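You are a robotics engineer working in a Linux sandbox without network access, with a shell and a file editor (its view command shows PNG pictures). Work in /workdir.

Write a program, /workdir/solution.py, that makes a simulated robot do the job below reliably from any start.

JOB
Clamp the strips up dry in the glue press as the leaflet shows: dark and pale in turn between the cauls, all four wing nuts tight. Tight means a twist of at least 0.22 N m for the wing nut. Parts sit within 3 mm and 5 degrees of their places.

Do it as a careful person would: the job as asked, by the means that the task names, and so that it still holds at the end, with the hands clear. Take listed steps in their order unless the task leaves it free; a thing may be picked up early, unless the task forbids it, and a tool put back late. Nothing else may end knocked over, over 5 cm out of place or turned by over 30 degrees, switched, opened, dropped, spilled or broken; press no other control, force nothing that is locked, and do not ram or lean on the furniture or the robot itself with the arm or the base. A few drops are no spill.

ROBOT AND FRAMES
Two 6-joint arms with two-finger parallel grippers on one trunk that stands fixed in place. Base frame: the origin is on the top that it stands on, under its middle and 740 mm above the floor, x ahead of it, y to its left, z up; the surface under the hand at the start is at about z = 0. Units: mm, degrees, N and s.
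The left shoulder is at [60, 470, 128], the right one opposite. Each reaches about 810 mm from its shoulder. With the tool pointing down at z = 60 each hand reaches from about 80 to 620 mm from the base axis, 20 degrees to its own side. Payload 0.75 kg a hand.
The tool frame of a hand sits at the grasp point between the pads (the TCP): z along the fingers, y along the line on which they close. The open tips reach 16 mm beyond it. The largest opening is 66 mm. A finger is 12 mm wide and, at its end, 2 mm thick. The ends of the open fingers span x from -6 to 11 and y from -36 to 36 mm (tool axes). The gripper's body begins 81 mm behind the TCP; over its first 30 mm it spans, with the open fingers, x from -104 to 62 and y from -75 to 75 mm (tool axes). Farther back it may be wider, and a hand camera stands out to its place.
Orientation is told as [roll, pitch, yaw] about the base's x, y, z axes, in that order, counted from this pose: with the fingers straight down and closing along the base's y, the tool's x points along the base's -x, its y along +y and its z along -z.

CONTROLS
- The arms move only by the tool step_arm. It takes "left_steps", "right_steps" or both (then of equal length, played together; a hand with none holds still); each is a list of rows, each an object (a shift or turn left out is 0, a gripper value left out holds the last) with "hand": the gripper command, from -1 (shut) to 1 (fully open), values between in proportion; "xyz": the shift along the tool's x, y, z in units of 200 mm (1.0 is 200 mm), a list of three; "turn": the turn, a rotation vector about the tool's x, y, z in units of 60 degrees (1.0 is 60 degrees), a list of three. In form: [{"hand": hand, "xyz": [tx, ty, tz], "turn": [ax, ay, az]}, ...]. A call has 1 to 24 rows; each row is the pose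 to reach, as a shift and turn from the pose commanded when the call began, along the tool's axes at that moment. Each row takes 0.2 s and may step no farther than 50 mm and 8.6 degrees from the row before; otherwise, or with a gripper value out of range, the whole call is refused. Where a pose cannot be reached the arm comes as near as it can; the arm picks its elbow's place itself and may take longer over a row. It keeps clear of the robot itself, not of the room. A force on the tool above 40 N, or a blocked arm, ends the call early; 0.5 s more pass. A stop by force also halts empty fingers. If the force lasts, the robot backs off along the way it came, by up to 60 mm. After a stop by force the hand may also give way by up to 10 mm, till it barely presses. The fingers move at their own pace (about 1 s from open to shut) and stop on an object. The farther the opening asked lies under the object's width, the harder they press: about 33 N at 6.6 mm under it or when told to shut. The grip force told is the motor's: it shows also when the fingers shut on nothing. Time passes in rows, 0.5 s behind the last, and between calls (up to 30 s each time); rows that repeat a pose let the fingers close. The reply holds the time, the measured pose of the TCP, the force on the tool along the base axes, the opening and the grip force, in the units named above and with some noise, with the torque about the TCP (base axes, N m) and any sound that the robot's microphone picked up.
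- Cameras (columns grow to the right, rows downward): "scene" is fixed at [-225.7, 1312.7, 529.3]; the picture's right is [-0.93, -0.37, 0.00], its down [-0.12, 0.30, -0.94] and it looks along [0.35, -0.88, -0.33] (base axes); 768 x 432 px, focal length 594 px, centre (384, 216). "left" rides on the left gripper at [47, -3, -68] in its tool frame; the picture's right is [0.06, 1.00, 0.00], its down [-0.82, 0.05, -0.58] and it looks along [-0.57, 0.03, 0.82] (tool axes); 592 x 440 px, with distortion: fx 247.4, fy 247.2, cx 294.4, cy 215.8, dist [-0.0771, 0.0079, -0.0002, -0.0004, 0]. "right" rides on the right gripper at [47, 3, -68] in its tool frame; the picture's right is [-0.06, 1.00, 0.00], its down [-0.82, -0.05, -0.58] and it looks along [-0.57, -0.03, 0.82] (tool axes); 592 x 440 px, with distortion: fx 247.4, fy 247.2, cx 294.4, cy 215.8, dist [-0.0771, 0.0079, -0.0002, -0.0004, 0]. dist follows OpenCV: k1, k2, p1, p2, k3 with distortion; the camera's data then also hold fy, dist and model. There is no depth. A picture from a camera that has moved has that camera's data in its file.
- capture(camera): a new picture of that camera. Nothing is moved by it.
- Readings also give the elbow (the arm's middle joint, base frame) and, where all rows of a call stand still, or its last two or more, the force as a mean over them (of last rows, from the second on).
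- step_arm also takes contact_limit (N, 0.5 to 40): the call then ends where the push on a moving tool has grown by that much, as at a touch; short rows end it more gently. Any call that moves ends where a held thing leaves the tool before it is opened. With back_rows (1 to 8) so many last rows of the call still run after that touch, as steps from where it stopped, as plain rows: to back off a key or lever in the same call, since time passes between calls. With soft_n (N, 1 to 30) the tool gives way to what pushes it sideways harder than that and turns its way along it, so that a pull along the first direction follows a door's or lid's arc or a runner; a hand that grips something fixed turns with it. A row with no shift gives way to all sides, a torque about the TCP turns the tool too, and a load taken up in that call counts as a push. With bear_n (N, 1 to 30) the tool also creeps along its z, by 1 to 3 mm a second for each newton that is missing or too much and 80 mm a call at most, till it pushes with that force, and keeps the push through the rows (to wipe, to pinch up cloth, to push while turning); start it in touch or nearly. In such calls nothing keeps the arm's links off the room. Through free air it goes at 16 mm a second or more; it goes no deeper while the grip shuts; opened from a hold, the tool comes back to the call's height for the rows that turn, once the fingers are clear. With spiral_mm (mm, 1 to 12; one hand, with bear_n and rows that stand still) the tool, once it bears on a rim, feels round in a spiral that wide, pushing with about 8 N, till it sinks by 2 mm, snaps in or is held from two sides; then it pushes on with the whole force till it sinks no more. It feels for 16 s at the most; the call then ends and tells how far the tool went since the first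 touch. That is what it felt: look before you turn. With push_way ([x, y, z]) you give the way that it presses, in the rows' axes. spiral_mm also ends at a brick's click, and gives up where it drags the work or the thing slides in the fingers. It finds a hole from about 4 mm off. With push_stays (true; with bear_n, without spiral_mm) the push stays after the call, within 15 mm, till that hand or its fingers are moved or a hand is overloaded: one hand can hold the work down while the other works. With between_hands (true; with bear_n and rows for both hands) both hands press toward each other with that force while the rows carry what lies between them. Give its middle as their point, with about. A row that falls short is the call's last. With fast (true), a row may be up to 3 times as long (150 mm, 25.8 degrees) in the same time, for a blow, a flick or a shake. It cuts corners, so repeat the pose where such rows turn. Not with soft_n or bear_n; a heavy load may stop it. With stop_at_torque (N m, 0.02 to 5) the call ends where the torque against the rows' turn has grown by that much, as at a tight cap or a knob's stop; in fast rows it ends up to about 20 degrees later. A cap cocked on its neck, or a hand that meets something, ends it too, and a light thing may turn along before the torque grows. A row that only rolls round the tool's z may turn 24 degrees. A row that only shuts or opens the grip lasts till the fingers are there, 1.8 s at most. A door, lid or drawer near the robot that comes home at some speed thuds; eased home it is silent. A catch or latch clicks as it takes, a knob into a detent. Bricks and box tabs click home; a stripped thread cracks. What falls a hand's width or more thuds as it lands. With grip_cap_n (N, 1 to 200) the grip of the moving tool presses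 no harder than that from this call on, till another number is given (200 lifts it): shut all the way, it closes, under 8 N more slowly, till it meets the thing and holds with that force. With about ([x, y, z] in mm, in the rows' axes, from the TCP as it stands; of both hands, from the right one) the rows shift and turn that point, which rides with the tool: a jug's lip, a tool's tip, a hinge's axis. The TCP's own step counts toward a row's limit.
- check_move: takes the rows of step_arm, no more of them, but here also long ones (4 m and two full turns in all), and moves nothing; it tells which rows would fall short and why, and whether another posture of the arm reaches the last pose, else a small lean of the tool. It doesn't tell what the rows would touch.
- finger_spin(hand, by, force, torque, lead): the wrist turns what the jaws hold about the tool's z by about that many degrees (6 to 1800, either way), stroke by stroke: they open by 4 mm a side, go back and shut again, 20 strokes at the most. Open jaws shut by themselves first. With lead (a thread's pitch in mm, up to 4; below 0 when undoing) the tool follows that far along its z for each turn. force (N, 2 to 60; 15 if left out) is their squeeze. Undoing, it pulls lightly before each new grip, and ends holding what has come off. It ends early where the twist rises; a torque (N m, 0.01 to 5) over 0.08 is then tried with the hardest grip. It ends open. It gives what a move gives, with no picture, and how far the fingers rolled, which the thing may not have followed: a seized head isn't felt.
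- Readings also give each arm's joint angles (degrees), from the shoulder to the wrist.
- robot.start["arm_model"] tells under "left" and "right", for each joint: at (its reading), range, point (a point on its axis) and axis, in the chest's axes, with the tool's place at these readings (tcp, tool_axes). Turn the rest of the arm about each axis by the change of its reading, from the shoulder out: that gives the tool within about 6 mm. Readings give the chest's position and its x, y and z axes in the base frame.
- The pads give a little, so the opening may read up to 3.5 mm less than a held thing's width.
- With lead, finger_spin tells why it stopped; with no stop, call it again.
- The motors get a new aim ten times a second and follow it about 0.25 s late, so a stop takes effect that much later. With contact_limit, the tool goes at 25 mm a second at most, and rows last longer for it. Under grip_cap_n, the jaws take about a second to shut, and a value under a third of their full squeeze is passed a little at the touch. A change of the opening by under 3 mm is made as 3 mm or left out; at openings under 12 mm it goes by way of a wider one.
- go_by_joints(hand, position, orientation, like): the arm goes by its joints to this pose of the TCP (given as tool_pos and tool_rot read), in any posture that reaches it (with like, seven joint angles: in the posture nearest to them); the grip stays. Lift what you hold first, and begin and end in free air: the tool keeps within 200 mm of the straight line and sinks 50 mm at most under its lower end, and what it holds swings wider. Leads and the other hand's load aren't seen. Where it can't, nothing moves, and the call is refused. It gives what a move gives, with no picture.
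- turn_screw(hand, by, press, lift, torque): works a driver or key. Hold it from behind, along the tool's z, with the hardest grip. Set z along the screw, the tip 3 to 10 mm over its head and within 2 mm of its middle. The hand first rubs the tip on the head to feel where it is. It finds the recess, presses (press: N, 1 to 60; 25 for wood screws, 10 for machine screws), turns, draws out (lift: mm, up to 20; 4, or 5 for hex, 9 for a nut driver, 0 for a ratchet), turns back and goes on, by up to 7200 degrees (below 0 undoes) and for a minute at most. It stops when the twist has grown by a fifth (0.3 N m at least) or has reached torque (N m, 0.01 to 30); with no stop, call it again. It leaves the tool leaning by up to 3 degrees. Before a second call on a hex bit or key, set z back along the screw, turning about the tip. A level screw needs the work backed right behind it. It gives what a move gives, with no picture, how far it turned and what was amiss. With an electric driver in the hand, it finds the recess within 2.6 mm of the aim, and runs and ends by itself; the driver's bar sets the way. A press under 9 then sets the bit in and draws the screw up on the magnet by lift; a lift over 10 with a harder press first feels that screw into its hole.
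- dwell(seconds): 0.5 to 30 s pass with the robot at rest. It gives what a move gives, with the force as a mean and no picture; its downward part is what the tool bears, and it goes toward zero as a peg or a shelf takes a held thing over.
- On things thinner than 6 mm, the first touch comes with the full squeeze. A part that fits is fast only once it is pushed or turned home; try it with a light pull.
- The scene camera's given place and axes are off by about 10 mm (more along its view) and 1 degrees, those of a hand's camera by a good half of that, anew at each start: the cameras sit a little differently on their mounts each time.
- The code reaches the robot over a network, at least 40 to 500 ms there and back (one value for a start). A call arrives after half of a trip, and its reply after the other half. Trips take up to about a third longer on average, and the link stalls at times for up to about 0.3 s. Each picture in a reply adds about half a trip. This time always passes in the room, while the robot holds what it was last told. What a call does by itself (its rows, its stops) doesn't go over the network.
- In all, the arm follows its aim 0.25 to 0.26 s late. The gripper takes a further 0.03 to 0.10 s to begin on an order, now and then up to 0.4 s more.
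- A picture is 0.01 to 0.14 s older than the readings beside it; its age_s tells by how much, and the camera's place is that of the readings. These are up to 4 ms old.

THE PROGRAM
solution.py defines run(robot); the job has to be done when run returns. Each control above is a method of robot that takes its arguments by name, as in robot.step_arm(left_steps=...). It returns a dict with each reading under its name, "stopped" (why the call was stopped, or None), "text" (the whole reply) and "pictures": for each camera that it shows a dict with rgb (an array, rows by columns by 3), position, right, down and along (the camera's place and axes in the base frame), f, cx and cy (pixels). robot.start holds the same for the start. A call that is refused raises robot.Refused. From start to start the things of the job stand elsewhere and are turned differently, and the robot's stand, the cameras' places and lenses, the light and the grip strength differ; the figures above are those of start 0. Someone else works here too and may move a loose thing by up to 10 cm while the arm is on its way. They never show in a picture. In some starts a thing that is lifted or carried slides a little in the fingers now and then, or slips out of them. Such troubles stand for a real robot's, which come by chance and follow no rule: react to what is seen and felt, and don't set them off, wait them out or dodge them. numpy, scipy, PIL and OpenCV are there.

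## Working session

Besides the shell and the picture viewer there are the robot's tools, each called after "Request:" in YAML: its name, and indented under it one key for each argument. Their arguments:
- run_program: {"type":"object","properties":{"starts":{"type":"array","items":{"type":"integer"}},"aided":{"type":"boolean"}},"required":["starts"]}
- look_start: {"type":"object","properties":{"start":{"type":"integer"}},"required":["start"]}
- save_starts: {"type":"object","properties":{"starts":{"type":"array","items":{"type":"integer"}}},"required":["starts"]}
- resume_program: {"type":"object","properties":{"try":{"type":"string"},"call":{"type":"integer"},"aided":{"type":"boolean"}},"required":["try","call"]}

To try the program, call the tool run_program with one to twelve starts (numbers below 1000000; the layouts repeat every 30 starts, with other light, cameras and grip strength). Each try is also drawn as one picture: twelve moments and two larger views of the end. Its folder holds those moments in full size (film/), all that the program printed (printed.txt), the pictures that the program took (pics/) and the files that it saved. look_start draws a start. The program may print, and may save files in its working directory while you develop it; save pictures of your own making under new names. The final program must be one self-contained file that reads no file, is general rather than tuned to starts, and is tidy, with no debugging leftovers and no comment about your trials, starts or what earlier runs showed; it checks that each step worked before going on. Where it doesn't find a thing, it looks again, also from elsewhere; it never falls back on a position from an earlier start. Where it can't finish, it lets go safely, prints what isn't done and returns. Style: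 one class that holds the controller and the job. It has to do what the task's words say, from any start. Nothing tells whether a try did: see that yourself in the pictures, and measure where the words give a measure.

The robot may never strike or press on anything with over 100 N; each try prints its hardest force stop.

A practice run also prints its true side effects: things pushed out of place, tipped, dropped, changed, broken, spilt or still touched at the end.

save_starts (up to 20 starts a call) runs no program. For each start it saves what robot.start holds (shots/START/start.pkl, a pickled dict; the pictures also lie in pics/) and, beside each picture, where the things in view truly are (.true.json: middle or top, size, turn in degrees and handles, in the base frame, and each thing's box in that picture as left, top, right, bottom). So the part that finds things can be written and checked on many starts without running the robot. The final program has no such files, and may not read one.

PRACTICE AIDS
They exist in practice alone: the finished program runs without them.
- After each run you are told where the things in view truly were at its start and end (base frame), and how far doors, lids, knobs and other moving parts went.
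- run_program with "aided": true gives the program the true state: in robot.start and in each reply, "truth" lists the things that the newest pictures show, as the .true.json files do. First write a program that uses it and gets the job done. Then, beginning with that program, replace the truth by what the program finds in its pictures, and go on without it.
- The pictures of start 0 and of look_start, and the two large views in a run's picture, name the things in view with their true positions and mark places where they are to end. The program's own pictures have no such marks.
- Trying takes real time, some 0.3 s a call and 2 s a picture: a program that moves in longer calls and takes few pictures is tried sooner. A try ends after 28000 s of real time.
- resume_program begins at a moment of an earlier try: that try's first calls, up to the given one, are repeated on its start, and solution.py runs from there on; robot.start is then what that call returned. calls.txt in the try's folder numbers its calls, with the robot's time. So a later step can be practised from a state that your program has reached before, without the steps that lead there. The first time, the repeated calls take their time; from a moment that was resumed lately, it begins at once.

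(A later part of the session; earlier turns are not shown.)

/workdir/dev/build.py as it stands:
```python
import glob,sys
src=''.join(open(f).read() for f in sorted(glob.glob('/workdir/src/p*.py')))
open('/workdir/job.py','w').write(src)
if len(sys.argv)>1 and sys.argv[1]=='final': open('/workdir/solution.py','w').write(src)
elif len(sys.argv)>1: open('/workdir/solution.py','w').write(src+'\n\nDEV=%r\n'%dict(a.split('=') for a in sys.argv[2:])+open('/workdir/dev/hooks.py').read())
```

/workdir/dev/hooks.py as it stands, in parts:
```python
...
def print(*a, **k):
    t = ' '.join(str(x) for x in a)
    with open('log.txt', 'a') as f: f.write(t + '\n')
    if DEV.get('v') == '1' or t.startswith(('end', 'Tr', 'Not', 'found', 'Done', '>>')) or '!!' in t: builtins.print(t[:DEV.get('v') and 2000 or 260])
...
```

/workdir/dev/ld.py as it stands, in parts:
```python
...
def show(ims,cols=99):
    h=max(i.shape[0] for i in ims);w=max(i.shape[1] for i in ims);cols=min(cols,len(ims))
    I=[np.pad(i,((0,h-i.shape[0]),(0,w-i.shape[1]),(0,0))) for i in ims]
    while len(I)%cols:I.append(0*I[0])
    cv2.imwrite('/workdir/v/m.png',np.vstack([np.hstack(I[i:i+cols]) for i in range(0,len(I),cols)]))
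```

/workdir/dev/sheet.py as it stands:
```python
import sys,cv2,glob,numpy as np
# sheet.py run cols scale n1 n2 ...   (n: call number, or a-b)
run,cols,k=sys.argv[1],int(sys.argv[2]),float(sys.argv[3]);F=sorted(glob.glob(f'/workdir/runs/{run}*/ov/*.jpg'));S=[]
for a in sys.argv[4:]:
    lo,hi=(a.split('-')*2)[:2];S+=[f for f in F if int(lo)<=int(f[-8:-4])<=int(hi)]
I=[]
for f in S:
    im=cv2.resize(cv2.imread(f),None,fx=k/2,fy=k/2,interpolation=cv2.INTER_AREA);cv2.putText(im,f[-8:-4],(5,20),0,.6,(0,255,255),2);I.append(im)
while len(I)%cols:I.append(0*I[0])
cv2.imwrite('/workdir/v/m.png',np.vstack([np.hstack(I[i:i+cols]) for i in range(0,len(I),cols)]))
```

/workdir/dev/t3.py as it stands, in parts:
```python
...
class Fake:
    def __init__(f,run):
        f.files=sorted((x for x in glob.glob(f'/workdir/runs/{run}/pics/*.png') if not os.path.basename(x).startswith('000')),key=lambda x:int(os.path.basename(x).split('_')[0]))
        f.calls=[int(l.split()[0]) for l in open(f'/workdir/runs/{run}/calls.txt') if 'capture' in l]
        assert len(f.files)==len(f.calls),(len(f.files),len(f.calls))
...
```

Request:
run_program:
  starts: [110,111,112,113,114,115,116,117,118,119,120,121]

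```text
start 110: the program ran to its end; ended at 2471 s after 1098 calls; force stops 0; side effects: none; picture: runs/068_start110/film.png
truly, at the start (base frame, mm): green caul middle [270.0, 93.0, 6.0], turned 3.0 degrees; dark strip middle [341.0, 165.0, 5.0], turned -177.0 degrees; pale strip middle [323.0, -363.0, 5.0], turned -3.0 degrees; dark strip middle [288.0, 234.0, 5.0], turned 0.0 degrees; pale strip middle [298.0, -454.0, 5.0], turned 3.0 degrees; dark strip middle [271.0, 338.0, 5.0], turned 2.0 degrees; pale strip middle [258.0, -561.0, 5.0], turned 173.0 degrees; green caul middle [223.0, -286.0, 6.0], turned -6.0 degrees; cross batten middle [339.0, -23.0, 8.0], turned -76.0 degrees; cross batten middle [334.0, -173.0, 8.0], turned -80.0 degrees; guide pin middle [449.0, -6.0, 54.0], turned -90.0 degrees; guide pin middle [451.0, -286.0, 54.0], turned -90.0 degrees; wide washer middle [421.0, -53.0, 28.0], turned -90.0 degrees; wide washer middle [422.0, -115.0, 28.0], turned -90.0 degrees; wide washer middle [422.0, -177.0, 28.0], turned -90.0 degrees; wide washer middle [422.0, -239.0, 28.0], turned -90.0 degrees
truly, at the end (base frame, mm): green caul middle [242.0, -100.0, 105.0], turned -90.0 degrees; dark strip middle [244.0, -100.0, 45.0], turned 90.0 degrees; pale strip middle [244.0, -101.0, 54.0], turned 90.0 degrees; dark strip middle [244.0, -101.0, 64.0], turned -90.0 degrees; pale strip middle [243.0, -101.0, 74.0], turned 90.0 degrees; dark strip middle [242.0, -100.0, 84.0], turned -90.0 degrees; pale strip middle [243.0, -100.0, 94.0], turned -90.0 degrees; green caul middle [244.0, -100.0, 34.0], turned 90.0 degrees; cross batten middle [243.0, -35.0, 119.0], turned 0.0 degrees; cross batten middle [242.0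, -165.0, 119.0], turned 0.0 degrees; wide washer middle [201.0, -36.0, 128.0], turned -159.0 degrees; wide washer middle [284.0, -36.0, 128.0], turned -157.0 degrees; wide washer middle [284.0, -164.0, 128.0], turned 158.0 degrees; wide washer middle [200.0, -164.0, 128.0], turned -161.0 degrees; wing nut middle [201.0, -36.0, 141.0], turned -16.0 degrees; wing nut middle [285.0, -36.0, 141.0], turned 168.0 degrees
Trying again, as the right arm was stopped.
Done: the strips are clamped up and all four wing nuts are tight.

start 111: the program ran to its end; ended at 1980 s after 1037 calls; force stops 0; side effects: none; picture: runs/068_start111/film.png
truly, at the start (base frame, mm): green caul middle [288.0, 186.0, 6.0], turned 0.0 degrees; dark strip middle [265.0, 256.0, 5.0], turned -3.0 degrees; pale strip middle [385.0, -269.0, 5.0], turned 3.0 degrees; dark strip middle [288.0, 334.0, 5.0], turned 0.0 degrees; pale strip middle [266.0, -341.0, 5.0], turned 0.0 degrees; dark strip middle [279.0, 458.0, 5.0], turned -19.0 degrees; pale strip middle [428.0, -473.0, 5.0], turned 130.0 degrees; green caul middle [256.0, -180.0, 6.0], turned -2.0 degrees; cross batten middle [341.0, 63.0, 8.0], turned -94.0 degrees; cross batten middle [345.0, -75.0, 8.0], turned -90.0 degrees; guide pin middle [448.0, 140.0, 54.0], turned -90.0 degrees; guide pin middle [448.0, -140.0, 54.0], turned -90.0 degrees; wide washer middle [420.0, 93.0, 28.0], turned -90.0 degrees; wide washer middle [420.0, 31.0, 28.0], turned -90.0 degrees; wide washer middle [420.0, -31.0, 28.0], turned -90.0 degrees; wide washer middle [420.0, -93.0, 28.0], turned -90.0 degrees
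truly, at the end (base frame, mm): green caul middle [244.0, 0.0, 105.0], turned -90.0 degrees; dark strip middle [243.0, 1.0, 45.0], turned -90.0 degrees; pale strip middle [243.0, 1.0, 54.0], turned 90.0 degrees; dark strip middle [244.0, 1.0, 64.0], turned -90.0 degrees; pale strip middle [244.0, 1.0, 74.0], turned 90.0 degrees; dark strip middle [243.0, 1.0, 84.0], turned -90.0 degrees; pale strip middle [244.0, 0.0, 94.0], turned -90.0 degrees; green caul middle [243.0, 1.0, 34.0], turned 90.0 degrees; cross batten middle [243.0, 63.0, 119.0], turned -180.0 degrees; cross batten middle [243.0, -64.0, 119.0], turned 0.0 degrees; guide pin middle [243.0, 88.0, 57.0], turned -56.0 degrees; wide washer middle [201.0, 64.0, 128.0], turned -29.0 degrees; wide washer middle [284.0, 64.0, 128.0], turned -26.0 degrees; wide washer middle [285.0, -64.0, 128.0], turned -153.0 degrees; wing nut middle [201.0, 64.0, 141.0], turned 0.0 degrees; wing nut middle [285.0, 64.0, 141.0], turned 29.0 degrees
Done: the strips are clamped up and all four wing nuts are tight.

start 112: the program ran to its end; ended at 2124 s after 1114 calls; force stops 0; side effects: none; picture: runs/068_start112/film.png
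truly, at the start (base frame, mm): green caul middle [257.0, 184.0, 6.0], turned -4.0 degrees; dark strip middle [302.0, 267.0, 5.0], turned -1.0 degrees; pale strip middle [223.0, -271.0, 5.0], turned 2.0 degrees; dark strip middle [288.0, 334.0, 5.0], turned 0.0 degrees; pale strip middle [248.0, -358.0, 5.0], turned 0.0 degrees; dark strip middle [470.0, 390.0, 5.0], turned -98.0 degrees; pale strip middle [364.0, -436.0, 5.0], turned -6.0 degrees; green caul middle [176.0, -169.0, 6.0], turned 5.0 degrees; cross batten middle [338.0, 79.0, 8.0], turned -91.0 degrees; cross batten middle [341.0, -139.0, 8.0], turned -90.0 degrees; guide pin middle [448.0, 140.0, 54.0], turned -90.0 degrees; guide pin middle [448.0, -140.0, 54.0], turned -90.0 degrees; wide washer middle [420.0, 93.0, 28.0], turned -90.0 degrees; wide washer middle [420.0, 31.0, 28.0], turned -90.0 degrees; wide washer middle [420.0, -31.0, 28.0], turned -90.0 degrees; wide washer middle [420.0, -93.0, 28.0], turned -90.0 degrees
truly, at the end (base frame, mm): green caul middle [243.0, 0.0, 105.0], turned 90.0 degrees; dark strip middle [243.0, 1.0, 45.0], turned -90.0 degrees; pale strip middle [243.0, 1.0, 54.0], turned 90.0 degrees; dark strip middle [243.0, 1.0, 64.0], turned -90.0 degrees; pale strip middle [242.0, 1.0, 74.0], turned 90.0 degrees; dark strip middle [242.0, 1.0, 84.0], turned -90.0 degrees; pale strip middle [242.0, 1.0, 94.0], turned 90.0 degrees; green caul middle [242.0, 1.0, 34.0], turned 90.0 degrees; cross batten middle [244.0, 63.0, 119.0], turned 179.0 degrees; cross batten middle [243.0, -64.0, 119.0], turned -179.0 degrees; guide pin middle [242.0, 88.0, 57.0], turned -56.0 degrees; wide washer middle [202.0, 64.0, 128.0], turned -23.0 degrees; wide washer middle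 [285.0, 64.0, 128.0], turned -25.0 degrees; wide washer middle [201.0, -64.0, 128.0], turned 158.0 degrees; wing nut middle [201.0, 64.0, 141.0], turned 15.0 degrees; wing nut middle [285.0, -64.0, 141.0], turned 128.0 degrees
Done: the strips are clamped up and all four wing nuts are tight.

start 113: the program ran to its end; ended at 2694 s after 1159 calls; force stops 0; side effects: none; picture: runs/068_start113/film.png
truly, at the start (base frame, mm): green caul middle [234.0, 180.0, 6.0], turned 1.0 degrees; dark strip middle [267.0, 258.0, 5.0], turned 0.0 degrees; pale strip middle [265.0, -261.0, 5.0], turned -2.0 degrees; dark strip middle [282.0, 345.0, 5.0], turned 4.0 degrees; pale strip middle [270.0, -331.0, 5.0], turned -1.0 degrees; dark strip middle [326.0, 459.0, 5.0], turned -17.0 degrees; pale strip middle [254.0, -487.0, 5.0], turned 68.0 degrees; green caul middle [278.0, -171.0, 6.0], turned 2.0 degrees; cross batten middle [342.0, 36.0, 8.0], turned -77.0 degrees; cross batten middle [535.0, -300.0, 8.0], turned 95.0 degrees; guide pin middle [459.0, 169.0, 54.0], turned -92.0 degrees; guide pin middle [450.0, -111.0, 54.0], turned -92.0 degrees; wide washer middle [429.0, 123.0, 28.0], turned -92.0 degrees; wide washer middle [427.0, 61.0, 28.0], turned -92.0 degrees; wide washer middle [425.0, -1.0, 28.0], turned -92.0 degrees; wide washer middle [423.0, -63.0, 28.0], turned -92.0 degrees
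truly, at the end (base frame, mm): green caul middle [242.0, 1.0, 105.0], turned -90.0 degrees; dark strip middle [242.0, 0.0, 45.0], turned -90.0 degrees; pale strip middle [242.0, 0.0, 54.0], turned 90.0 degrees; dark strip middle [242.0, -1.0, 64.0], turned -90.0 degrees; pale strip middle [243.0, 1.0, 74.0], turned 90.0 degrees; dark strip middle [243.0, 0.0, 84.0], turned -90.0 degrees; pale strip middle [242.0, 0.0, 94.0], turned -90.0 degrees; green caul middle [244.0, 0.0, 34.0], turned 90.0 degrees; cross batten middle [243.0, 64.0, 119.0], turned 0.0 degrees; cross batten middle [243.0, -65.0, 119.0], turned 0.0 degrees; guide pin middle [243.0, 88.0, 57.0], turned -79.0 degrees; wide washer middle [201.0, 65.0, 128.0], turned -24.0 degrees; wide washer middle [285.0, 65.0, 128.0], turned -23.0 degrees; wide washer middle [284.0, -64.0, 128.0], turned -155.0 degrees; wide washer middle [201.0, -64.0, 128.0], turned 159.0 degrees; wing nut middle [201.0, 64.0, 141.0], turned 15.0 degrees
Done: the strips are clamped up and all four wing nuts are tight.

start 114: the program ran to its end; ended at 2077 s after 1091 calls; force stops 0; side effects: none; picture: runs/068_start114/film.png
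truly, at the start (base frame, mm): green caul middle [231.0, 126.0, 6.0], turned -4.0 degrees; dark strip middle [273.0, 201.0, 5.0], turned -3.0 degrees; pale strip middle [288.0, -310.0, 5.0], turned 0.0 degrees; dark strip middle [250.0, 321.0, 5.0], turned 11.0 degrees; pale strip middle [335.0, -384.0, 5.0], turned 2.0 degrees; dark strip middle [308.0, 421.0, 5.0], turned -3.0 degrees; pale strip middle [351.0, -530.0, 5.0], turned 133.0 degrees; green caul middle [317.0, -253.0, 6.0], turned 180.0 degrees; cross batten middle [477.0, 258.0, 8.0], turned 117.0 degrees; cross batten middle [340.0, -138.0, 8.0], turned -102.0 degrees; guide pin middle [445.0, 88.0, 54.0], turned -90.0 degrees; guide pin middle [444.0, -192.0, 54.0], turned -90.0 degrees; wide washer middle [417.0, 41.0, 28.0], turned -90.0 degrees; wide washer middle [417.0, -21.0, 28.0], turned -90.0 degrees; wide washer middle [417.0, -83.0, 28.0], turned -90.0 degrees; wide washer middle [416.0, -145.0, 28.0], turned -90.0 degrees
truly, at the end (base frame, mm): green caul middle [243.0, -50.0, 34.0], turned -90.0 degrees; dark strip middle [243.0, -51.0, 45.0], turned -90.0 degrees; pale strip middle [244.0, -51.0, 54.0], turned 90.0 degrees; dark strip middle [244.0, -51.0, 64.0], turned -90.0 degrees; pale strip middle [245.0, -51.0, 74.0], turned 90.0 degrees; dark strip middle [245.0, -50.0, 84.0], turned -90.0 degrees; pale strip middle [244.0, -51.0, 94.0], turned -90.0 degrees; green caul middle [245.0, -51.0, 105.0], turned -90.0 degrees; cross batten middle [243.0, 14.0, 119.0], turned -180.0 degrees; cross batten middle [243.0, -115.0, 119.0], turned 180.0 degrees; guide pin middle [244.0, 38.0, 57.0], turned -102.0 degrees; wide washer middle [202.0, 13.0, 128.0], turned -24.0 degrees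; wide washer middle [285.0, 14.0, 128.0], turned -23.0 degrees; wide washer middle [285.0, -114.0, 128.0], turned 158.0 degrees; wide washer middle [201.0, -114.0, 128.0], turned 157.0 degrees; wing nut middle [201.0, 14.0, 141.0], turned 15.0 degrees
Done: the strips are clamped up and all four wing nuts are tight.

start 115: the program ran to its end; ended at 2039 s after 1056 calls; force stops 0; side effects: none; picture: runs/068_start115/film.png
truly, at the start (base frame, mm): green caul middle [166.0, 168.0, 6.0], turned 17.0 degrees; dark strip middle [288.0, 260.0, 5.0], turned 0.0 degrees; pale strip middle [349.0, -266.0, 5.0], turned -175.0 degrees; dark strip middle [269.0, 321.0, 5.0], turned -179.0 degrees; pale strip middle [249.0, -378.0, 5.0], turned 1.0 degrees; dark strip middle [243.0, 475.0, 5.0], turned 74.0 degrees; pale strip middle [294.0, -455.0, 5.0], turned 3.0 degrees; green caul middle [216.0, -172.0, 6.0], turned -5.0 degrees; cross batten middle [425.0, 193.0, 8.0], turned 165.0 degrees; cross batten middle [353.0, -57.0, 8.0], turned -98.0 degrees; guide pin middle [451.0, 128.0, 54.0], turned -89.0 degrees; guide pin middle [454.0, -152.0, 54.0], turned -89.0 degrees; wide washer middle [423.0, 80.0, 28.0], turned -89.0 degrees; wide washer middle [424.0, 18.0, 28.0], turned -89.0 degrees; wide washer middle [425.0, -44.0, 28.0], turned -89.0 degrees; wide washer middle [426.0, -106.0, 28.0], turned -89.0 degrees
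truly, at the end (base frame, mm): green caul middle [245.0, -1.0, 105.0], turned 90.0 degrees; dark strip middle [243.0, -1.0, 45.0], turned -90.0 degrees; pale strip middle [244.0, -1.0, 54.0], turned -90.0 degrees; dark strip middle [244.0, -1.0, 64.0], turned 90.0 degrees; pale strip middle [244.0, -1.0, 74.0], turned 90.0 degrees; dark strip middle [244.0, -1.0, 84.0], turned -90.0 degrees; pale strip middle [244.0, -2.0, 94.0], turned 90.0 degrees; green caul middle [243.0, 0.0, 34.0], turned 90.0 degrees; cross batten middle [243.0, 64.0, 119.0], turned -179.0 degrees; cross batten middle [244.0, -65.0, 119.0], turned -180.0 degrees; guide pin middle [244.0, 87.0, 57.0], turned -56.0 degrees; wide washer middle [285.0, 63.0, 128.0], turned -25.0 degrees; wide washer middle [285.0, -65.0, 128.0], turned -154.0 degrees; wing nut middle [201.0, 64.0, 141.0], turned -26.0 degrees; wing nut middle [285.0, 64.0, 141.0], turned 30.0 degrees; wing nut middle [285.0, -64.0, 141.0], turned -35.0 degrees
Done: the strips are clamped up and all four wing nuts are tight.

start 116: the program ran to its end; ended at 2194 s after 1008 calls; force stops 0; side effects: none; picture: runs/068_start116/film.png
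truly, at the start (base frame, mm): green caul middle [288.0, 86.0, 6.0], turned 0.0 degrees; dark strip middle [261.0, 149.0, 5.0], turned 0.0 degrees; pale strip middle [236.0, -368.0, 5.0], turned 4.0 degrees; dark strip middle [193.0, 229.0, 5.0], turned 1.0 degrees; pale strip middle [288.0, -434.0, 5.0], turned 0.0 degrees; dark strip middle [234.0, 338.0, 5.0], turned 3.0 degrees; pale strip middle [442.0, -522.0, 5.0], turned 86.0 degrees; green caul middle [286.0, -280.0, 6.0], turned -5.0 degrees; cross batten middle [340.0, -39.0, 8.0], turned -82.0 degrees; cross batten middle [353.0, -174.0, 8.0], turned -90.0 degrees; guide pin middle [448.0, 40.0, 54.0], turned -90.0 degrees; guide pin middle [448.0, -240.0, 54.0], turned -90.0 degrees; wide washer middle [420.0, -7.0, 28.0], turned -90.0 degrees; wide washer middle [420.0, -69.0, 28.0], turned -90.0 degrees; wide washer middle [420.0, -131.0, 28.0], turned -90.0 degrees; wide washer middle [420.0, -193.0, 28.0], turned -90.0 degrees
truly, at the end (base frame, mm): green caul middle [243.0, -98.0, 105.0], turned 90.0 degrees; dark strip middle [243.0, -100.0, 45.0], turned -90.0 degrees; pale strip middle [243.0, -99.0, 54.0], turned 90.0 degrees; dark strip middle [244.0, -100.0, 64.0], turned -90.0 degrees; pale strip middle [243.0, -99.0, 74.0], turned 90.0 degrees; dark strip middle [243.0, -99.0, 84.0], turned 90.0 degrees; pale strip middle [243.0, -99.0, 94.0], turned 90.0 degrees; green caul middle [243.0, -100.0, 34.0], turned 90.0 degrees; cross batten middle [243.0, -35.0, 119.0], turned -179.0 degrees; cross batten middle [243.0, -164.0, 119.0], turned -1.0 degrees; wide washer middle [201.0, -36.0, 128.0], turned -157.0 degrees; wide washer middle [284.0, -36.0, 128.0], turned 159.0 degrees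; wide washer middle [284.0, -164.0, 128.0], turned 166.0 degrees; wide washer middle [201.0, -164.0, 128.0], turned 155.0 degrees; wing nut middle [201.0, -36.0, 141.0], turned -15.0 degrees; wing nut middle [285.0, -36.0, 141.0], turned -30.0 degrees
Done: the strips are clamped up and all four wing nuts are tight.

start 117: the program ran to its end; ended at 2415 s after 1043 calls; force stops 0; side effects: none; picture: runs/068_start117/film.png
truly, at the start (base frame, mm): green caul middle [317.0, 95.0, 6.0], turned 3.0 degrees; dark strip middle [345.0, 168.0, 5.0], turned 1.0 degrees; pale strip middle [363.0, -352.0, 5.0], turned 0.0 degrees; dark strip middle [354.0, 265.0, 5.0], turned -3.0 degrees; pale strip middle [378.0, -470.0, 5.0], turned 9.0 degrees; dark strip middle [399.0, 409.0, 5.0], turned -163.0 degrees; pale strip middle [248.0, -575.0, 5.0], turned -6.0 degrees; green caul middle [336.0, -285.0, 6.0], turned -2.0 degrees; cross batten middle [373.0, -23.0, 8.0], turned -90.0 degrees; cross batten middle [390.0, -174.0, 8.0], turned -80.0 degrees; guide pin middle [498.0, 40.0, 54.0], turned -90.0 degrees; guide pin middle [498.0, -240.0, 54.0], turned -90.0 degrees; wide washer middle [470.0, -7.0, 28.0], turned -90.0 degrees; wide washer middle [470.0, -69.0, 28.0], turned -90.0 degrees; wide washer middle [470.0, -131.0, 28.0], turned -90.0 degrees; wide washer middle [470.0, -193.0, 28.0], turned -90.0 degrees
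truly, at the end (base frame, mm): green caul middle [293.0, -100.0, 105.0], turned -90.0 degrees; dark strip middle [293.0, -100.0, 45.0], turned -90.0 degrees; pale strip middle [294.0, -101.0, 54.0], turned 90.0 degrees; dark strip middle [293.0, -101.0, 64.0], turned -90.0 degrees; pale strip middle [294.0, -101.0, 74.0], turned 90.0 degrees; dark strip middle [294.0, -101.0, 84.0], turned 90.0 degrees; pale strip middle [294.0, -101.0, 94.0], turned 90.0 degrees; green caul middle [293.0, -101.0, 34.0], turned 90.0 degrees; cross batten middle [293.0, -36.0, 119.0], turned 1.0 degrees; cross batten middle [293.0, -163.0, 119.0], turned 0.0 degrees; guide pin middle [293.0, -188.0, 57.0], turned -101.0 degrees; wide washer middle [251.0, -36.0, 128.0], turned -155.0 degrees; wide washer middle [334.0, -37.0, 128.0], turned -137.0 degrees; wide washer middle [335.0, -165.0, 128.0], turned 150.0 degrees; wide washer middle [251.0, -164.0, 128.0], turned 176.0 degrees; wing nut middle [251.0, -36.0, 141.0], turned -43.0 degrees
Done: the strips are clamped up and all four wing nuts are tight.

start 118: the program ran to its end; ended at 2020 s after 1027 calls; force stops 0; side effects: none; picture: runs/068_start118/film.png
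truly, at the start (base frame, mm): green caul middle [324.0, 124.0, 6.0], turned 0.0 degrees; dark strip middle [330.0, 194.0, 5.0], turned -1.0 degrees; pale strip middle [328.0, -320.0, 5.0], turned 2.0 degrees; dark strip middle [290.0, 289.0, 5.0], turned 8.0 degrees; pale strip middle [387.0, -398.0, 5.0], turned 0.0 degrees; dark strip middle [290.0, 438.0, 5.0], turned -171.0 degrees; pale strip middle [326.0, -524.0, 5.0], turned -179.0 degrees; green caul middle [315.0, -227.0, 6.0], turned -4.0 degrees; cross batten middle [525.0, 233.0, 8.0], turned 113.0 degrees; cross batten middle [397.0, -74.0, 8.0], turned -81.0 degrees; guide pin middle [498.0, 90.0, 54.0], turned -90.0 degrees; guide pin middle [498.0, -190.0, 54.0], turned -90.0 degrees; wide washer middle [470.0, 43.0, 28.0], turned -90.0 degrees; wide washer middle [470.0, -19.0, 28.0], turned -90.0 degrees; wide washer middle [470.0, -81.0, 28.0], turned -90.0 degrees; wide washer middle [470.0, -143.0, 28.0], turned -90.0 degrees
truly, at the end (base frame, mm): green caul middle [293.0, -50.0, 34.0], turned 90.0 degrees; dark strip middle [292.0, -50.0, 45.0], turned -90.0 degrees; pale strip middle [293.0, -50.0, 54.0], turned 90.0 degrees; dark strip middle [292.0, -50.0, 64.0], turned -90.0 degrees; pale strip middle [292.0, -49.0, 74.0], turned 90.0 degrees; dark strip middle [293.0, -49.0, 84.0], turned 90.0 degrees; pale strip middle [292.0, -50.0, 94.0], turned -90.0 degrees; green caul middle [293.0, -49.0, 105.0], turned 90.0 degrees; cross batten middle [292.0, 15.0, 119.0], turned -180.0 degrees; cross batten middle [292.0, -114.0, 119.0], turned 0.0 degrees; wide washer middle [251.0, 14.0, 128.0], turned -23.0 degrees; wide washer middle [335.0, 14.0, 128.0], turned -146.0 degrees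; wide washer middle [334.0, -113.0, 128.0], turned -160.0 degrees; wing nut middle [251.0, 14.0, 141.0], turned 28.0 degrees; wing nut middle [335.0, 14.0, 141.0], turned 149.0 degrees; wing nut middle [335.0, -114.0, 141.0], turned -68.0 degrees
Done: the strips are clamped up and all four wing nuts are tight.

start 119: the program ran to its end; ended at 2192 s after 1079 calls; force stops 0; side effects: none; picture: runs/068_start119/film.png
truly, at the start (base frame, mm): green caul middle [282.0, 86.0, 6.0], turned -1.0 degrees; dark strip middle [330.0, 160.0, 5.0], turned 1.0 degrees; pale strip middle [318.0, -361.0, 5.0], turned -6.0 degrees; dark strip middle [275.0, 241.0, 5.0], turned -7.0 degrees; pale strip middle [295.0, -433.0, 5.0], turned -1.0 degrees; dark strip middle [288.0, 376.0, 5.0], turned 178.0 degrees; pale strip middle [247.0, -570.0, 5.0], turned 54.0 degrees; green caul middle [177.0, -285.0, 6.0], turned -2.0 degrees; cross batten middle [334.0, -30.0, 8.0], turned -86.0 degrees; cross batten middle [358.0, -163.0, 8.0], turned -95.0 degrees; guide pin middle [448.0, 40.0, 54.0], turned -90.0 degrees; guide pin middle [448.0, -240.0, 54.0], turned -90.0 degrees; wide washer middle [420.0, -7.0, 28.0], turned -90.0 degrees; wide washer middle [420.0, -69.0, 28.0], turned -90.0 degrees; wide washer middle [420.0, -131.0, 28.0], turned -90.0 degrees; wide washer middle [420.0, -193.0, 28.0], turned -90.0 degrees
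truly, at the end (base frame, mm): green caul middle [243.0, -100.0, 34.0], turned -90.0 degrees; dark strip middle [244.0, -100.0, 45.0], turned -90.0 degrees; pale strip middle [244.0, -100.0, 54.0], turned 90.0 degrees; dark strip middle [244.0, -100.0, 64.0], turned 90.0 degrees; pale strip middle [244.0, -99.0, 74.0], turned 90.0 degrees; dark strip middle [244.0, -99.0, 84.0], turned 90.0 degrees; pale strip middle [244.0, -100.0, 94.0], turned 90.0 degrees; green caul middle [244.0, -99.0, 105.0], turned 90.0 degrees; cross batten middle [243.0, -37.0, 119.0], turned 180.0 degrees; cross batten middle [244.0, -165.0, 119.0], turned 180.0 degrees; guide pin middle [244.0, -188.0, 57.0], turned -101.0 degrees; wide washer middle [201.0, -37.0, 128.0], turned -168.0 degrees; wide washer middle [284.0, -36.0, 128.0], turned -158.0 degrees; wide washer middle [285.0, -164.0, 128.0], turned -158.0 degrees; wide washer middle [202.0, -165.0, 128.0], turned -157.0 degrees; wing nut middle [201.0, -36.0, 141.0], turned -21.0 degrees
Trying again, as the left arm was stopped.
Trying again, as the right arm was stopped.
Done: the strips are clamped up and all four wing nuts are tight.

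start 120: the program ran to its end; ended at 2047 s after 1058 calls; force stops 0; side effects: none; picture: runs/068_start120/film.png
truly, at the start (base frame, mm): green caul middle [263.0, 175.0, 6.0], turned 1.0 degrees; dark strip middle [328.0, 257.0, 5.0], turned 3.0 degrees; pale strip middle [304.0, -261.0, 5.0], turned 4.0 degrees; dark strip middle [298.0, 332.0, 5.0], turned 5.0 degrees; pale strip middle [288.0, -334.0, 5.0], turned 0.0 degrees; dark strip middle [359.0, 498.0, 5.0], turned -117.0 degrees; pale strip middle [293.0, -448.0, 5.0], turned -152.0 degrees; green caul middle [216.0, -178.0, 6.0], turned 4.0 degrees; cross batten middle [338.0, 69.0, 8.0], turned -83.0 degrees; cross batten middle [326.0, -71.0, 8.0], turned -87.0 degrees; guide pin middle [452.0, 140.0, 54.0], turned -89.0 degrees; guide pin middle [455.0, -140.0, 54.0], turned -89.0 degrees; wide washer middle [425.0, 93.0, 28.0], turned -89.0 degrees; wide washer middle [426.0, 31.0, 28.0], turned -89.0 degrees; wide washer middle [426.0, -31.0, 28.0], turned -89.0 degrees; wide washer middle [427.0, -93.0, 28.0], turned -89.0 degrees
truly, at the end (base frame, mm): green caul middle [243.0, -1.0, 34.0], turned -90.0 degrees; dark strip middle [242.0, -1.0, 45.0], turned -90.0 degrees; pale strip middle [243.0, -1.0, 54.0], turned 90.0 degrees; dark strip middle [244.0, -1.0, 64.0], turned -90.0 degrees; pale strip middle [244.0, -1.0, 74.0], turned 90.0 degrees; dark strip middle [244.0, -1.0, 84.0], turned 90.0 degrees; pale strip middle [243.0, -1.0, 94.0], turned -90.0 degrees; green caul middle [243.0, -2.0, 105.0], turned 90.0 degrees; cross batten middle [243.0, 63.0, 119.0], turned 0.0 degrees; cross batten middle [243.0, -64.0, 119.0], turned -1.0 degrees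; guide pin middle [243.0, 87.0, 57.0], turned -56.0 degrees; wide washer middle [202.0, 64.0, 128.0], turned 42.0 degrees; wide washer middle [284.0, 64.0, 128.0], turned -32.0 degrees; wide washer middle [284.0, -64.0, 128.0], turned -155.0 degrees; wing nut middle [201.0, 64.0, 141.0], turned 15.0 degrees; wing nut middle [285.0, 64.0, 141.0], turned 30.0 degrees
Done: the strips are clamped up and all four wing nuts are tight.

start 121: the program ran to its end; ended at 2113 s after 1085 calls; force stops 0; side effects: none; picture: runs/068_start121/film.png
truly, at the start (base frame, mm): green caul middle [256.0, 131.0, 6.0], turned 3.0 degrees; dark strip middle [341.0, 204.0, 5.0], turned 1.0 degrees; pale strip middle [338.0, -310.0, 5.0], turned 0.0 degrees; dark strip middle [334.0, 282.0, 5.0], turned 0.0 degrees; pale strip middle [336.0, -382.0, 5.0], turned 6.0 degrees; dark strip middle [341.0, 460.0, 5.0], turned 16.0 degrees; pale strip middle [349.0, -506.0, 5.0], turned -9.0 degrees; green caul middle [335.0, -235.0, 6.0], turned 5.0 degrees; cross batten middle [394.0, -121.0, 8.0], turned 106.0 degrees; cross batten middle [501.0, -361.0, 8.0], turned 90.0 degrees; guide pin middle [498.0, 90.0, 54.0], turned -90.0 degrees; guide pin middle [498.0, -190.0, 54.0], turned -90.0 degrees; wide washer middle [470.0, 43.0, 28.0], turned -90.0 degrees; wide washer middle [470.0, -19.0, 28.0], turned -90.0 degrees; wide washer middle [470.0, -81.0, 28.0], turned -90.0 degrees; wide washer middle [470.0, -143.0, 28.0], turned -90.0 degrees
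truly, at the end (base frame, mm): green caul middle [293.0, -50.0, 34.0], turned -90.0 degrees; dark strip middle [292.0, -50.0, 45.0], turned -90.0 degrees; pale strip middle [293.0, -50.0, 54.0], turned 90.0 degrees; dark strip middle [292.0, -50.0, 64.0], turned -90.0 degrees; pale strip middle [292.0, -49.0, 74.0], turned 90.0 degrees; dark strip middle [292.0, -50.0, 84.0], turned -90.0 degrees; pale strip middle [292.0, -50.0, 94.0], turned 90.0 degrees; green caul middle [292.0, -50.0, 105.0], turned 90.0 degrees; cross batten middle [293.0, 13.0, 119.0], turned 0.0 degrees; cross batten middle [294.0, -113.0, 119.0], turned 0.0 degrees; guide pin middle [293.0, 38.0, 57.0], turned -124.0 degrees; wide washer middle [251.0, 14.0, 128.0], turned -19.0 degrees; wide washer middle [334.0, 14.0, 128.0], turned -158.0 degrees; wide washer middle [335.0, -114.0, 128.0], turned -159.0 degrees; wide washer middle [251.0, -114.0, 128.0], turned -158.0 degrees; wing nut middle [251.0, 14.0, 141.0], turned 15.0 degrees
Done: the strips are clamped up and all four wing nuts are tight.
```

```bash
cd /workdir/runs; ls 068_start110 068_start110/film; head -5 068_start110/calls.txt; grep -v "step_arm *$\|capture" 068_start110/calls.txt | awk '{$1="";$2="";$3="";print}' | cut -c1-100 | sort | uniq -c | sort -rn | head; python3 -c "
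import cv2
im=cv2.imread('068_start110/film.png');print(im.shape)"
```

```text
068_start110:
calls.txt
film
film.png
pics
printed.txt
solution.py

068_start110/film:
00_0s.png
01_54s.png
02_115s.png
03_233s.png
04_372s.png
05_578s.png
06_846s.png
07_1049s.png
08_1299s.png
09_1690s.png
10_2080s.png
11_2471s.png
1 4.2 s step_arm
2 7.0 s step_arm
3 11.6 s step_arm
4 11.9 s capture
5 16.0 s step_arm
(1000, 1280, 3)
```

View /workdir/runs/068_start110/film.png

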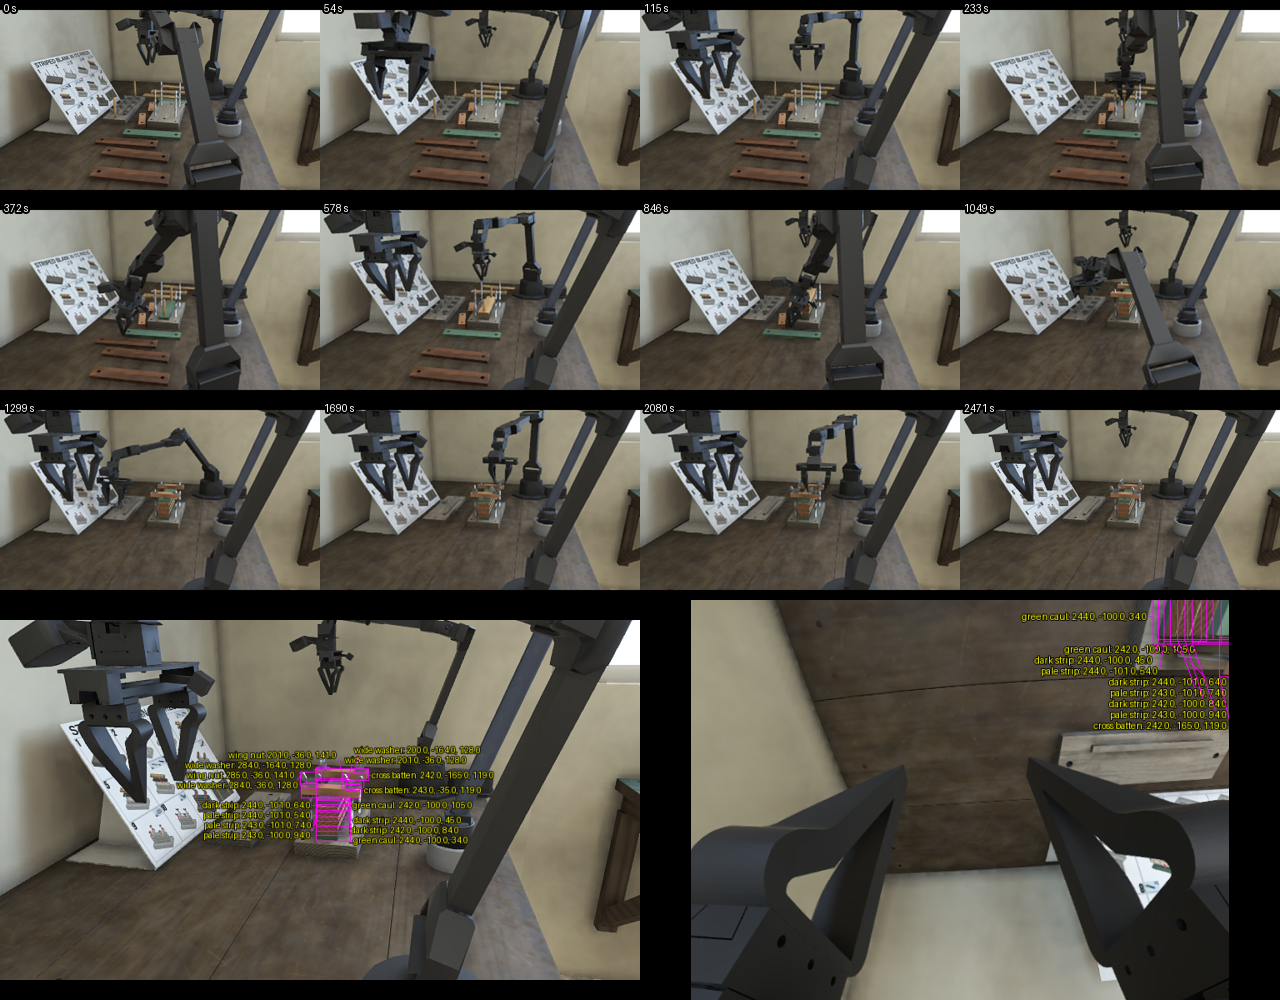

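```bash
cd /workdir/runs; for s in 110 119; do echo $s; awk 'NF>4' 068_start$s/calls.txt | cut -c1-160 | head -40; done
```

```text
110
119
```

```bash
cd /workdir/dev; cat > endsheet.py <<'EOF'
import sys,glob,cv2,numpy as np
T=[]
for d in sorted(glob.glob(f'/workdir/runs/{sys.argv[1]}_start*'),key=lambda d:int(d.split('start')[1])):
    im=cv2.imread(sorted(glob.glob(d+'/film/*.png'))[-1])
    f=sorted((x for x in glob.glob(d+'/pics/*.png')),key=lambda x:int(x.split('/')[-1].split('_')[0]))
    h,w=im.shape[:2];a=cv2.resize(im[int(h*.33):int(h*.70),int(w*.36):int(w*.66)],(300,208),interpolation=cv2.INTER_CUBIC)
    cv2.putText(a,d.split('start')[1],(4,18),0,.6,(0,255,255),2);T.append(a)
while len(T)%4:T.append(T[0]*0)
cv2.imwrite('/workdir/v/m.png',np.vstack([np.hstack(T[i:i+4]) for i in range(0,len(T),4)]))
EOF
python3 endsheet.py 068; python3 -c "
import cv2,glob;print(cv2.imread('/workdir/runs/068_start110/film/11_2471s.png').shape)"
```

```text
(400, 640, 3)
```

View /workdir/v/m.png

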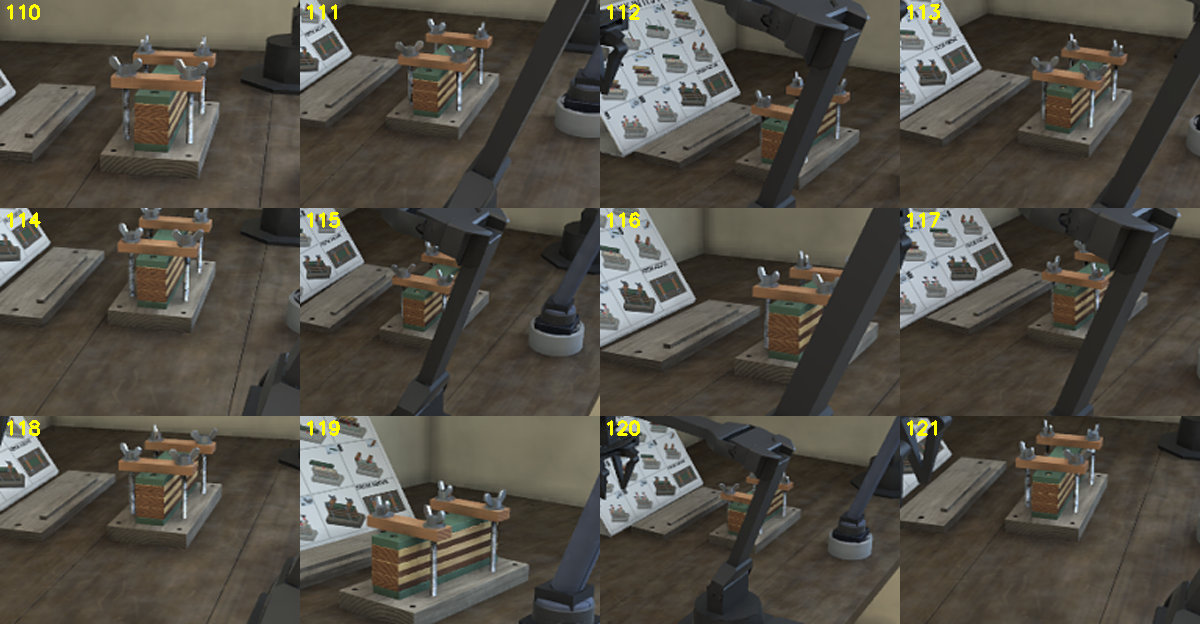

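```bash
cd /workdir/dev; cp ../solution.py ../final_068.py; python3 build.py dev
```

```text
(no output)
```

Request:
run_program:
  starts: [110,119]

```text
start 110: the program ran to its end; ended at 2211 s after 981 calls; force stops 0; side effects: none; picture: runs/069_start110/film.png
truly, at the start (base frame, mm): green caul middle [270.0, 93.0, 6.0], turned 3.0 degrees; dark strip middle [341.0, 165.0, 5.0], turned -177.0 degrees; pale strip middle [323.0, -363.0, 5.0], turned -3.0 degrees; dark strip middle [288.0, 234.0, 5.0], turned 0.0 degrees; pale strip middle [298.0, -454.0, 5.0], turned 3.0 degrees; dark strip middle [271.0, 338.0, 5.0], turned 2.0 degrees; pale strip middle [258.0, -561.0, 5.0], turned 173.0 degrees; green caul middle [223.0, -286.0, 6.0], turned -6.0 degrees; cross batten middle [339.0, -23.0, 8.0], turned -76.0 degrees; cross batten middle [334.0, -173.0, 8.0], turned -80.0 degrees; guide pin middle [449.0, -6.0, 54.0], turned -90.0 degrees; guide pin middle [451.0, -286.0, 54.0], turned -90.0 degrees; wide washer middle [421.0, -53.0, 28.0], turned -90.0 degrees; wide washer middle [422.0, -115.0, 28.0], turned -90.0 degrees; wide washer middle [422.0, -177.0, 28.0], turned -90.0 degrees; wide washer middle [422.0, -239.0, 28.0], turned -90.0 degrees
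truly, at the end (base frame, mm): green caul middle [245.0, -99.0, 105.0], turned -90.0 degrees; dark strip middle [244.0, -101.0, 45.0], turned 90.0 degrees; pale strip middle [244.0, -100.0, 54.0], turned 90.0 degrees; dark strip middle [244.0, -100.0, 64.0], turned -90.0 degrees; pale strip middle [245.0, -100.0, 74.0], turned 90.0 degrees; dark strip middle [244.0, -99.0, 84.0], turned -90.0 degrees; pale strip middle [245.0, -100.0, 94.0], turned -90.0 degrees; green caul middle [244.0, -100.0, 34.0], turned 90.0 degrees; cross batten middle [244.0, -37.0, 119.0], turned 0.0 degrees; cross batten middle [243.0, -164.0, 119.0], turned -1.0 degrees; wide washer middle [201.0, -35.0, 128.0], turned -164.0 degrees; wide washer middle [285.0, -35.0, 128.0], turned -163.0 degrees; wide washer middle [284.0, -164.0, 128.0], turned 164.0 degrees; wide washer middle [201.0, -164.0, 128.0], turned 156.0 degrees; wing nut middle [201.0, -36.0, 141.0], turned -15.0 degrees; wing nut middle [285.0, -36.0, 141.0], turned -30.0 degrees
>> twists [0.38, 0.37, 0.44, 0.39] z [129.3, 129.9, 129.5, 128.9]
Done: the strips are clamped up and all four wing nuts are tight.
end: stage 23 call 981 pics 234 wall 1054 cpu 202

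start 119: the program ran to its end; ended at 2337 s after 1135 calls; force stops 0; side effects: none; picture: runs/069_start119/film.png
truly, at the start (base frame, mm): green caul middle [282.0, 86.0, 6.0], turned -1.0 degrees; dark strip middle [330.0, 160.0, 5.0], turned 1.0 degrees; pale strip middle [318.0, -361.0, 5.0], turned -6.0 degrees; dark strip middle [275.0, 241.0, 5.0], turned -7.0 degrees; pale strip middle [295.0, -433.0, 5.0], turned -1.0 degrees; dark strip middle [288.0, 376.0, 5.0], turned 178.0 degrees; pale strip middle [247.0, -570.0, 5.0], turned 54.0 degrees; green caul middle [177.0, -285.0, 6.0], turned -2.0 degrees; cross batten middle [334.0, -30.0, 8.0], turned -86.0 degrees; cross batten middle [358.0, -163.0, 8.0], turned -95.0 degrees; guide pin middle [448.0, 40.0, 54.0], turned -90.0 degrees; guide pin middle [448.0, -240.0, 54.0], turned -90.0 degrees; wide washer middle [420.0, -7.0, 28.0], turned -90.0 degrees; wide washer middle [420.0, -69.0, 28.0], turned -90.0 degrees; wide washer middle [420.0, -131.0, 28.0], turned -90.0 degrees; wide washer middle [420.0, -193.0, 28.0], turned -90.0 degrees
truly, at the end (base frame, mm): green caul middle [243.0, -100.0, 34.0], turned -90.0 degrees; dark strip middle [243.0, -99.0, 45.0], turned -90.0 degrees; pale strip middle [244.0, -99.0, 54.0], turned 90.0 degrees; dark strip middle [244.0, -99.0, 64.0], turned -90.0 degrees; pale strip middle [243.0, -99.0, 74.0], turned 90.0 degrees; dark strip middle [244.0, -98.0, 84.0], turned 90.0 degrees; pale strip middle [243.0, -99.0, 94.0], turned 90.0 degrees; green caul middle [243.0, -99.0, 105.0], turned 90.0 degrees; cross batten middle [243.0, -36.0, 119.0], turned -179.0 degrees; cross batten middle [242.0, -164.0, 119.0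], turned 179.0 degrees; guide pin middle [243.0, -187.0, 57.0], turned -101.0 degrees; wide washer middle [201.0, -36.0, 128.0], turned -157.0 degrees; wide washer middle [285.0, -36.0, 128.0], turned 159.0 degrees; wide washer middle [284.0, -164.0, 128.0], turned -166.0 degrees; wide washer middle [201.0, -164.0, 128.0], turned -168.0 degrees; wing nut middle [201.0, -36.0, 141.0], turned -15.0 degrees
>> slid 365 cross batten asked [19.27 26.11  0.03] got [26.93 38.04 -0.1 ] open 4
   [760] !! stopped in row 8 (right hand): the held thing left the tool; the commanded pose is now the measured one | []
Trying again, as the right arm was stopped.
found wing nut 773 moved [  1.49  -5.73 -27.46] lean 54 placed False
found wing nut 804 moved [-8.6  -4.78  5.47] lean 58 placed False
found wing nut 834 moved [-4.15 -9.01  4.73] lean 59 placed False
   [1071] !! stopped in row 21 (right hand): the held thing left the tool; the commanded pose is now the measured one | []
>> twists [0.39, 0.53, 0.45, 0.36] z [129.2, 130.4, 129.3, 129.4]
Done: the strips are clamped up and all four wing nuts are tight.
end: stage 23 call 1135 pics 267 wall 1263 cpu 335
```

```bash
cd /workdir; grep -v "identify\|settle" runs/069_start119/log.txt | awk -F'[][]' '($2>750 && $2<875) || ($2>1062 && $2<1080) || /^found|^Try/' | cut -c1-190 | head -60; cd dev; python3 sheet.py 069_start119 3 0.45 $(ls ../runs/069_start119/ov | sed 's/.jpg//;s/^0*//' | awk '$1>765 && $1<840' | awk 'NR%2==1' | head -9)
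```

```text
   [753] see wing nut: ok 0.62 n116 twist [-0.04  0.31 -0.18 -0.84  0.18 -0.73]
   [755] see wing nut: ok 0.62 n126 twist [ 0.02  0.11 -0.13  0.15 -0.36  0.09]
   [759] grip 10.4 force 33.0
   [760] !! stopped in row 8 (right hand): the held thing left the tool; the commanded pose is now the measured one | []
Trying again, as the right arm was stopped.
   [760] recover
   [763] find_again wing nut [ 465.37 -241.22   60.16]
found wing nut 773 moved [  1.49  -5.73 -27.46] lean 54 placed False
   [773] plan wing nut: right cost 35.2 gap 1.7 fall 0 open 57.0 | at [ 476. -250.   36.] lean 10 q6 -142 str 508 -> at [ 357. -398.   19.] lean 36 q6 -5 str 428 (0.9s)
   [777] see wing nut: ok 0.72 n139 twist [-0.06 -0.09 -0.6  -0.64  0.3   1.81]
   [779] see wing nut: ok 0.68 n160 twist [-0.24  0.18 -0.09  0.75  0.22 -0.58]
   [783] grip 43.8 force 32.8
   [785] see wing nut held: ok 0.60*/0.59/0.60 n154 twist [ 0.5  -0.06 -0.1  -1.65 -2.63 -1.  ]
   [788] see wing nut held: ok 0.65*/0.71/0.70 n156 twist [ 0.16  0.06 -0.09  0.58 -0.15  0.05]
   [794] see wing nut: NO 0.41 n122 twist [-4.16 -2.29 -0.58 20.03  7.15 -9.58]
   [794] find_again wing nut [ 360.64 -396.13    8.84]
found wing nut 804 moved [-8.6  -4.78  5.47] lean 58 placed False
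   [804] plan wing nut: right cost 30.9 gap 4.8 fall 0 open 57.0 | at [ 342. -404.   18.] lean 10 q6 -4 str 270 -> at [ 413. -335.   19.] lean 32 q6 -27 str 469 (0.4s)
   [807] see wing nut: ok 0.75 n140 twist [ 0.69  0.1  -0.78 -3.85 -1.14 -1.09]
   [809] see wing nut: ok 0.72 n153 twist [ 0.24 -0.03 -0.48  0.38 -0.06  0.07]
   [816] grip 43.9 force 32.9
   [818] see wing nut held: ok 0.68*/0.67/0.67 n156 twist [ 0.09 -0.23 -0.14  0.5   0.45  0.15]
   [820] see wing nut held: ok 0.49/0.59*/0.60 n157 twist [ 0.34  0.54  0.58 -1.76 -0.29 -1.38]
   [828] see wing nut: NO 0.40 n123 twist [-1.97 -4.78  0.05  7.32 12.19 -3.59]
   [828] find_again wing nut [ 415.66 -330.19    8.85]
found wing nut 834 moved [-4.15 -9.01  4.73] lean 59 placed False
   [834] plan wing nut: right cost 4.2 gap 4.8 fall 0 open 57.0 | at [ 401. -357.   16.] lean 30 q6 83 str 297 -> at [ 419. -241.   44.] lean 57 q6 -132 str 460 (1.1s)
   [838] see wing nut: ok 0.59 n117 twist [-0.36  0.12 -0.39 -1.55 -2.57 -0.41]
   [840] see wing nut: ok 0.59 n141 twist [ 0.01  0.02 -0.31 -0.12 -0.21 -0.07]
   [845] grip 43.9 force 32.7
   [847] see wing nut held: ok 0.65*/0.65/0.65 n161 twist [ 0.47  0.27  0.2  -0.43  0.56  0.02]
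   [851] see wing nut held: ok 0.64*/0.66/0.65 n160 twist [ 0.25 -0.45  0.04 -0.15  0.16  0.02]
   [858] see wing nut: ok 0.65 n159 twist [ 1.76 -0.4   0.13  0.25  0.13  2.44]
   [858] plan wing nut: right cost 0.6 gap 5.1 fall 0.0 open 57.0 | at [ 422. -244.   40.] lean 5 q6 93 str 441 -> at [ 282. -162.  159.] lean 5 q6 -7 str 428 (0.2s)
   [861] see wing nut: ok 0.65 n120 twist [ 0.61 -0.95 -0.15 -0.36 -0.34 -0.43]
   [863] see wing nut: ok 0.63 n146 twist [ 0.02 -0.1  -0.12 -0.34 -0.17 -0.02]
   [870] grip 43.8 force 32.8
   [872] see wing nut held: ok 0.58*/0.58/0.58 n168 twist [-0.48  0.06  0.59 -0.72 -0.52 -0.56]
   [1063] see washer: ok 0.71 n32 twist [-0.09  0.04  0.09  0.02 -0.11 -0.  ]
   [1063] see wing nut: ok 0.67*/0.66 n142 twist [-0.01  0.03  0.1  -0.09  0.08 -0.07]
   [1063] nut [ 40.98 -63.52 129.53] head 51 lean 1.1 q6 -88 right
   [1064] grip 42.2 force 33.0
   [1065] -- stopped in row 16 (right hand): the torque grew by the amount asked; the commanded pose is now the measured on | []
   [1065] stroke went 107 w 41.6 drag 0.14 [inf]
   [1068] see washer: ok 0.82 n31 twist [-0.02 -0.33 -0.28  0.09  0.04  0.  ]
   [1068] see wing nut: ok 0.72*/0.70 n132 twist [-0.12  0.15  0.06 -0.31 -0.06 -0.39]
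   [1069] nut [-42.75 -63.17 129.25] head -155 lean 1.1 q6 -50 right
   [1070] grip 41.9 force 32.7
   [1071] !! stopped in row 21 (right hand): the held thing left the tool; the commanded pose is now the measured one | []
   [1071] stroke went 153 w 25.9 drag 0.15 [inf]
   [1075] see washer: ok 0.79 n34 twist [-0.   -0.12 -0.36 -0.17  0.12 -0.01]
   [1075] see wing nut: ok 0.66*/0.69 n132 twist [-0.1   0.41 -0.04 -0.01 -0.64 10.83]
   [1077] nut [-42.68  64.72 129.2 ] head -7 lean 0.2 q6 -81 right
   [1078] grip 15.8 force 33.0
```

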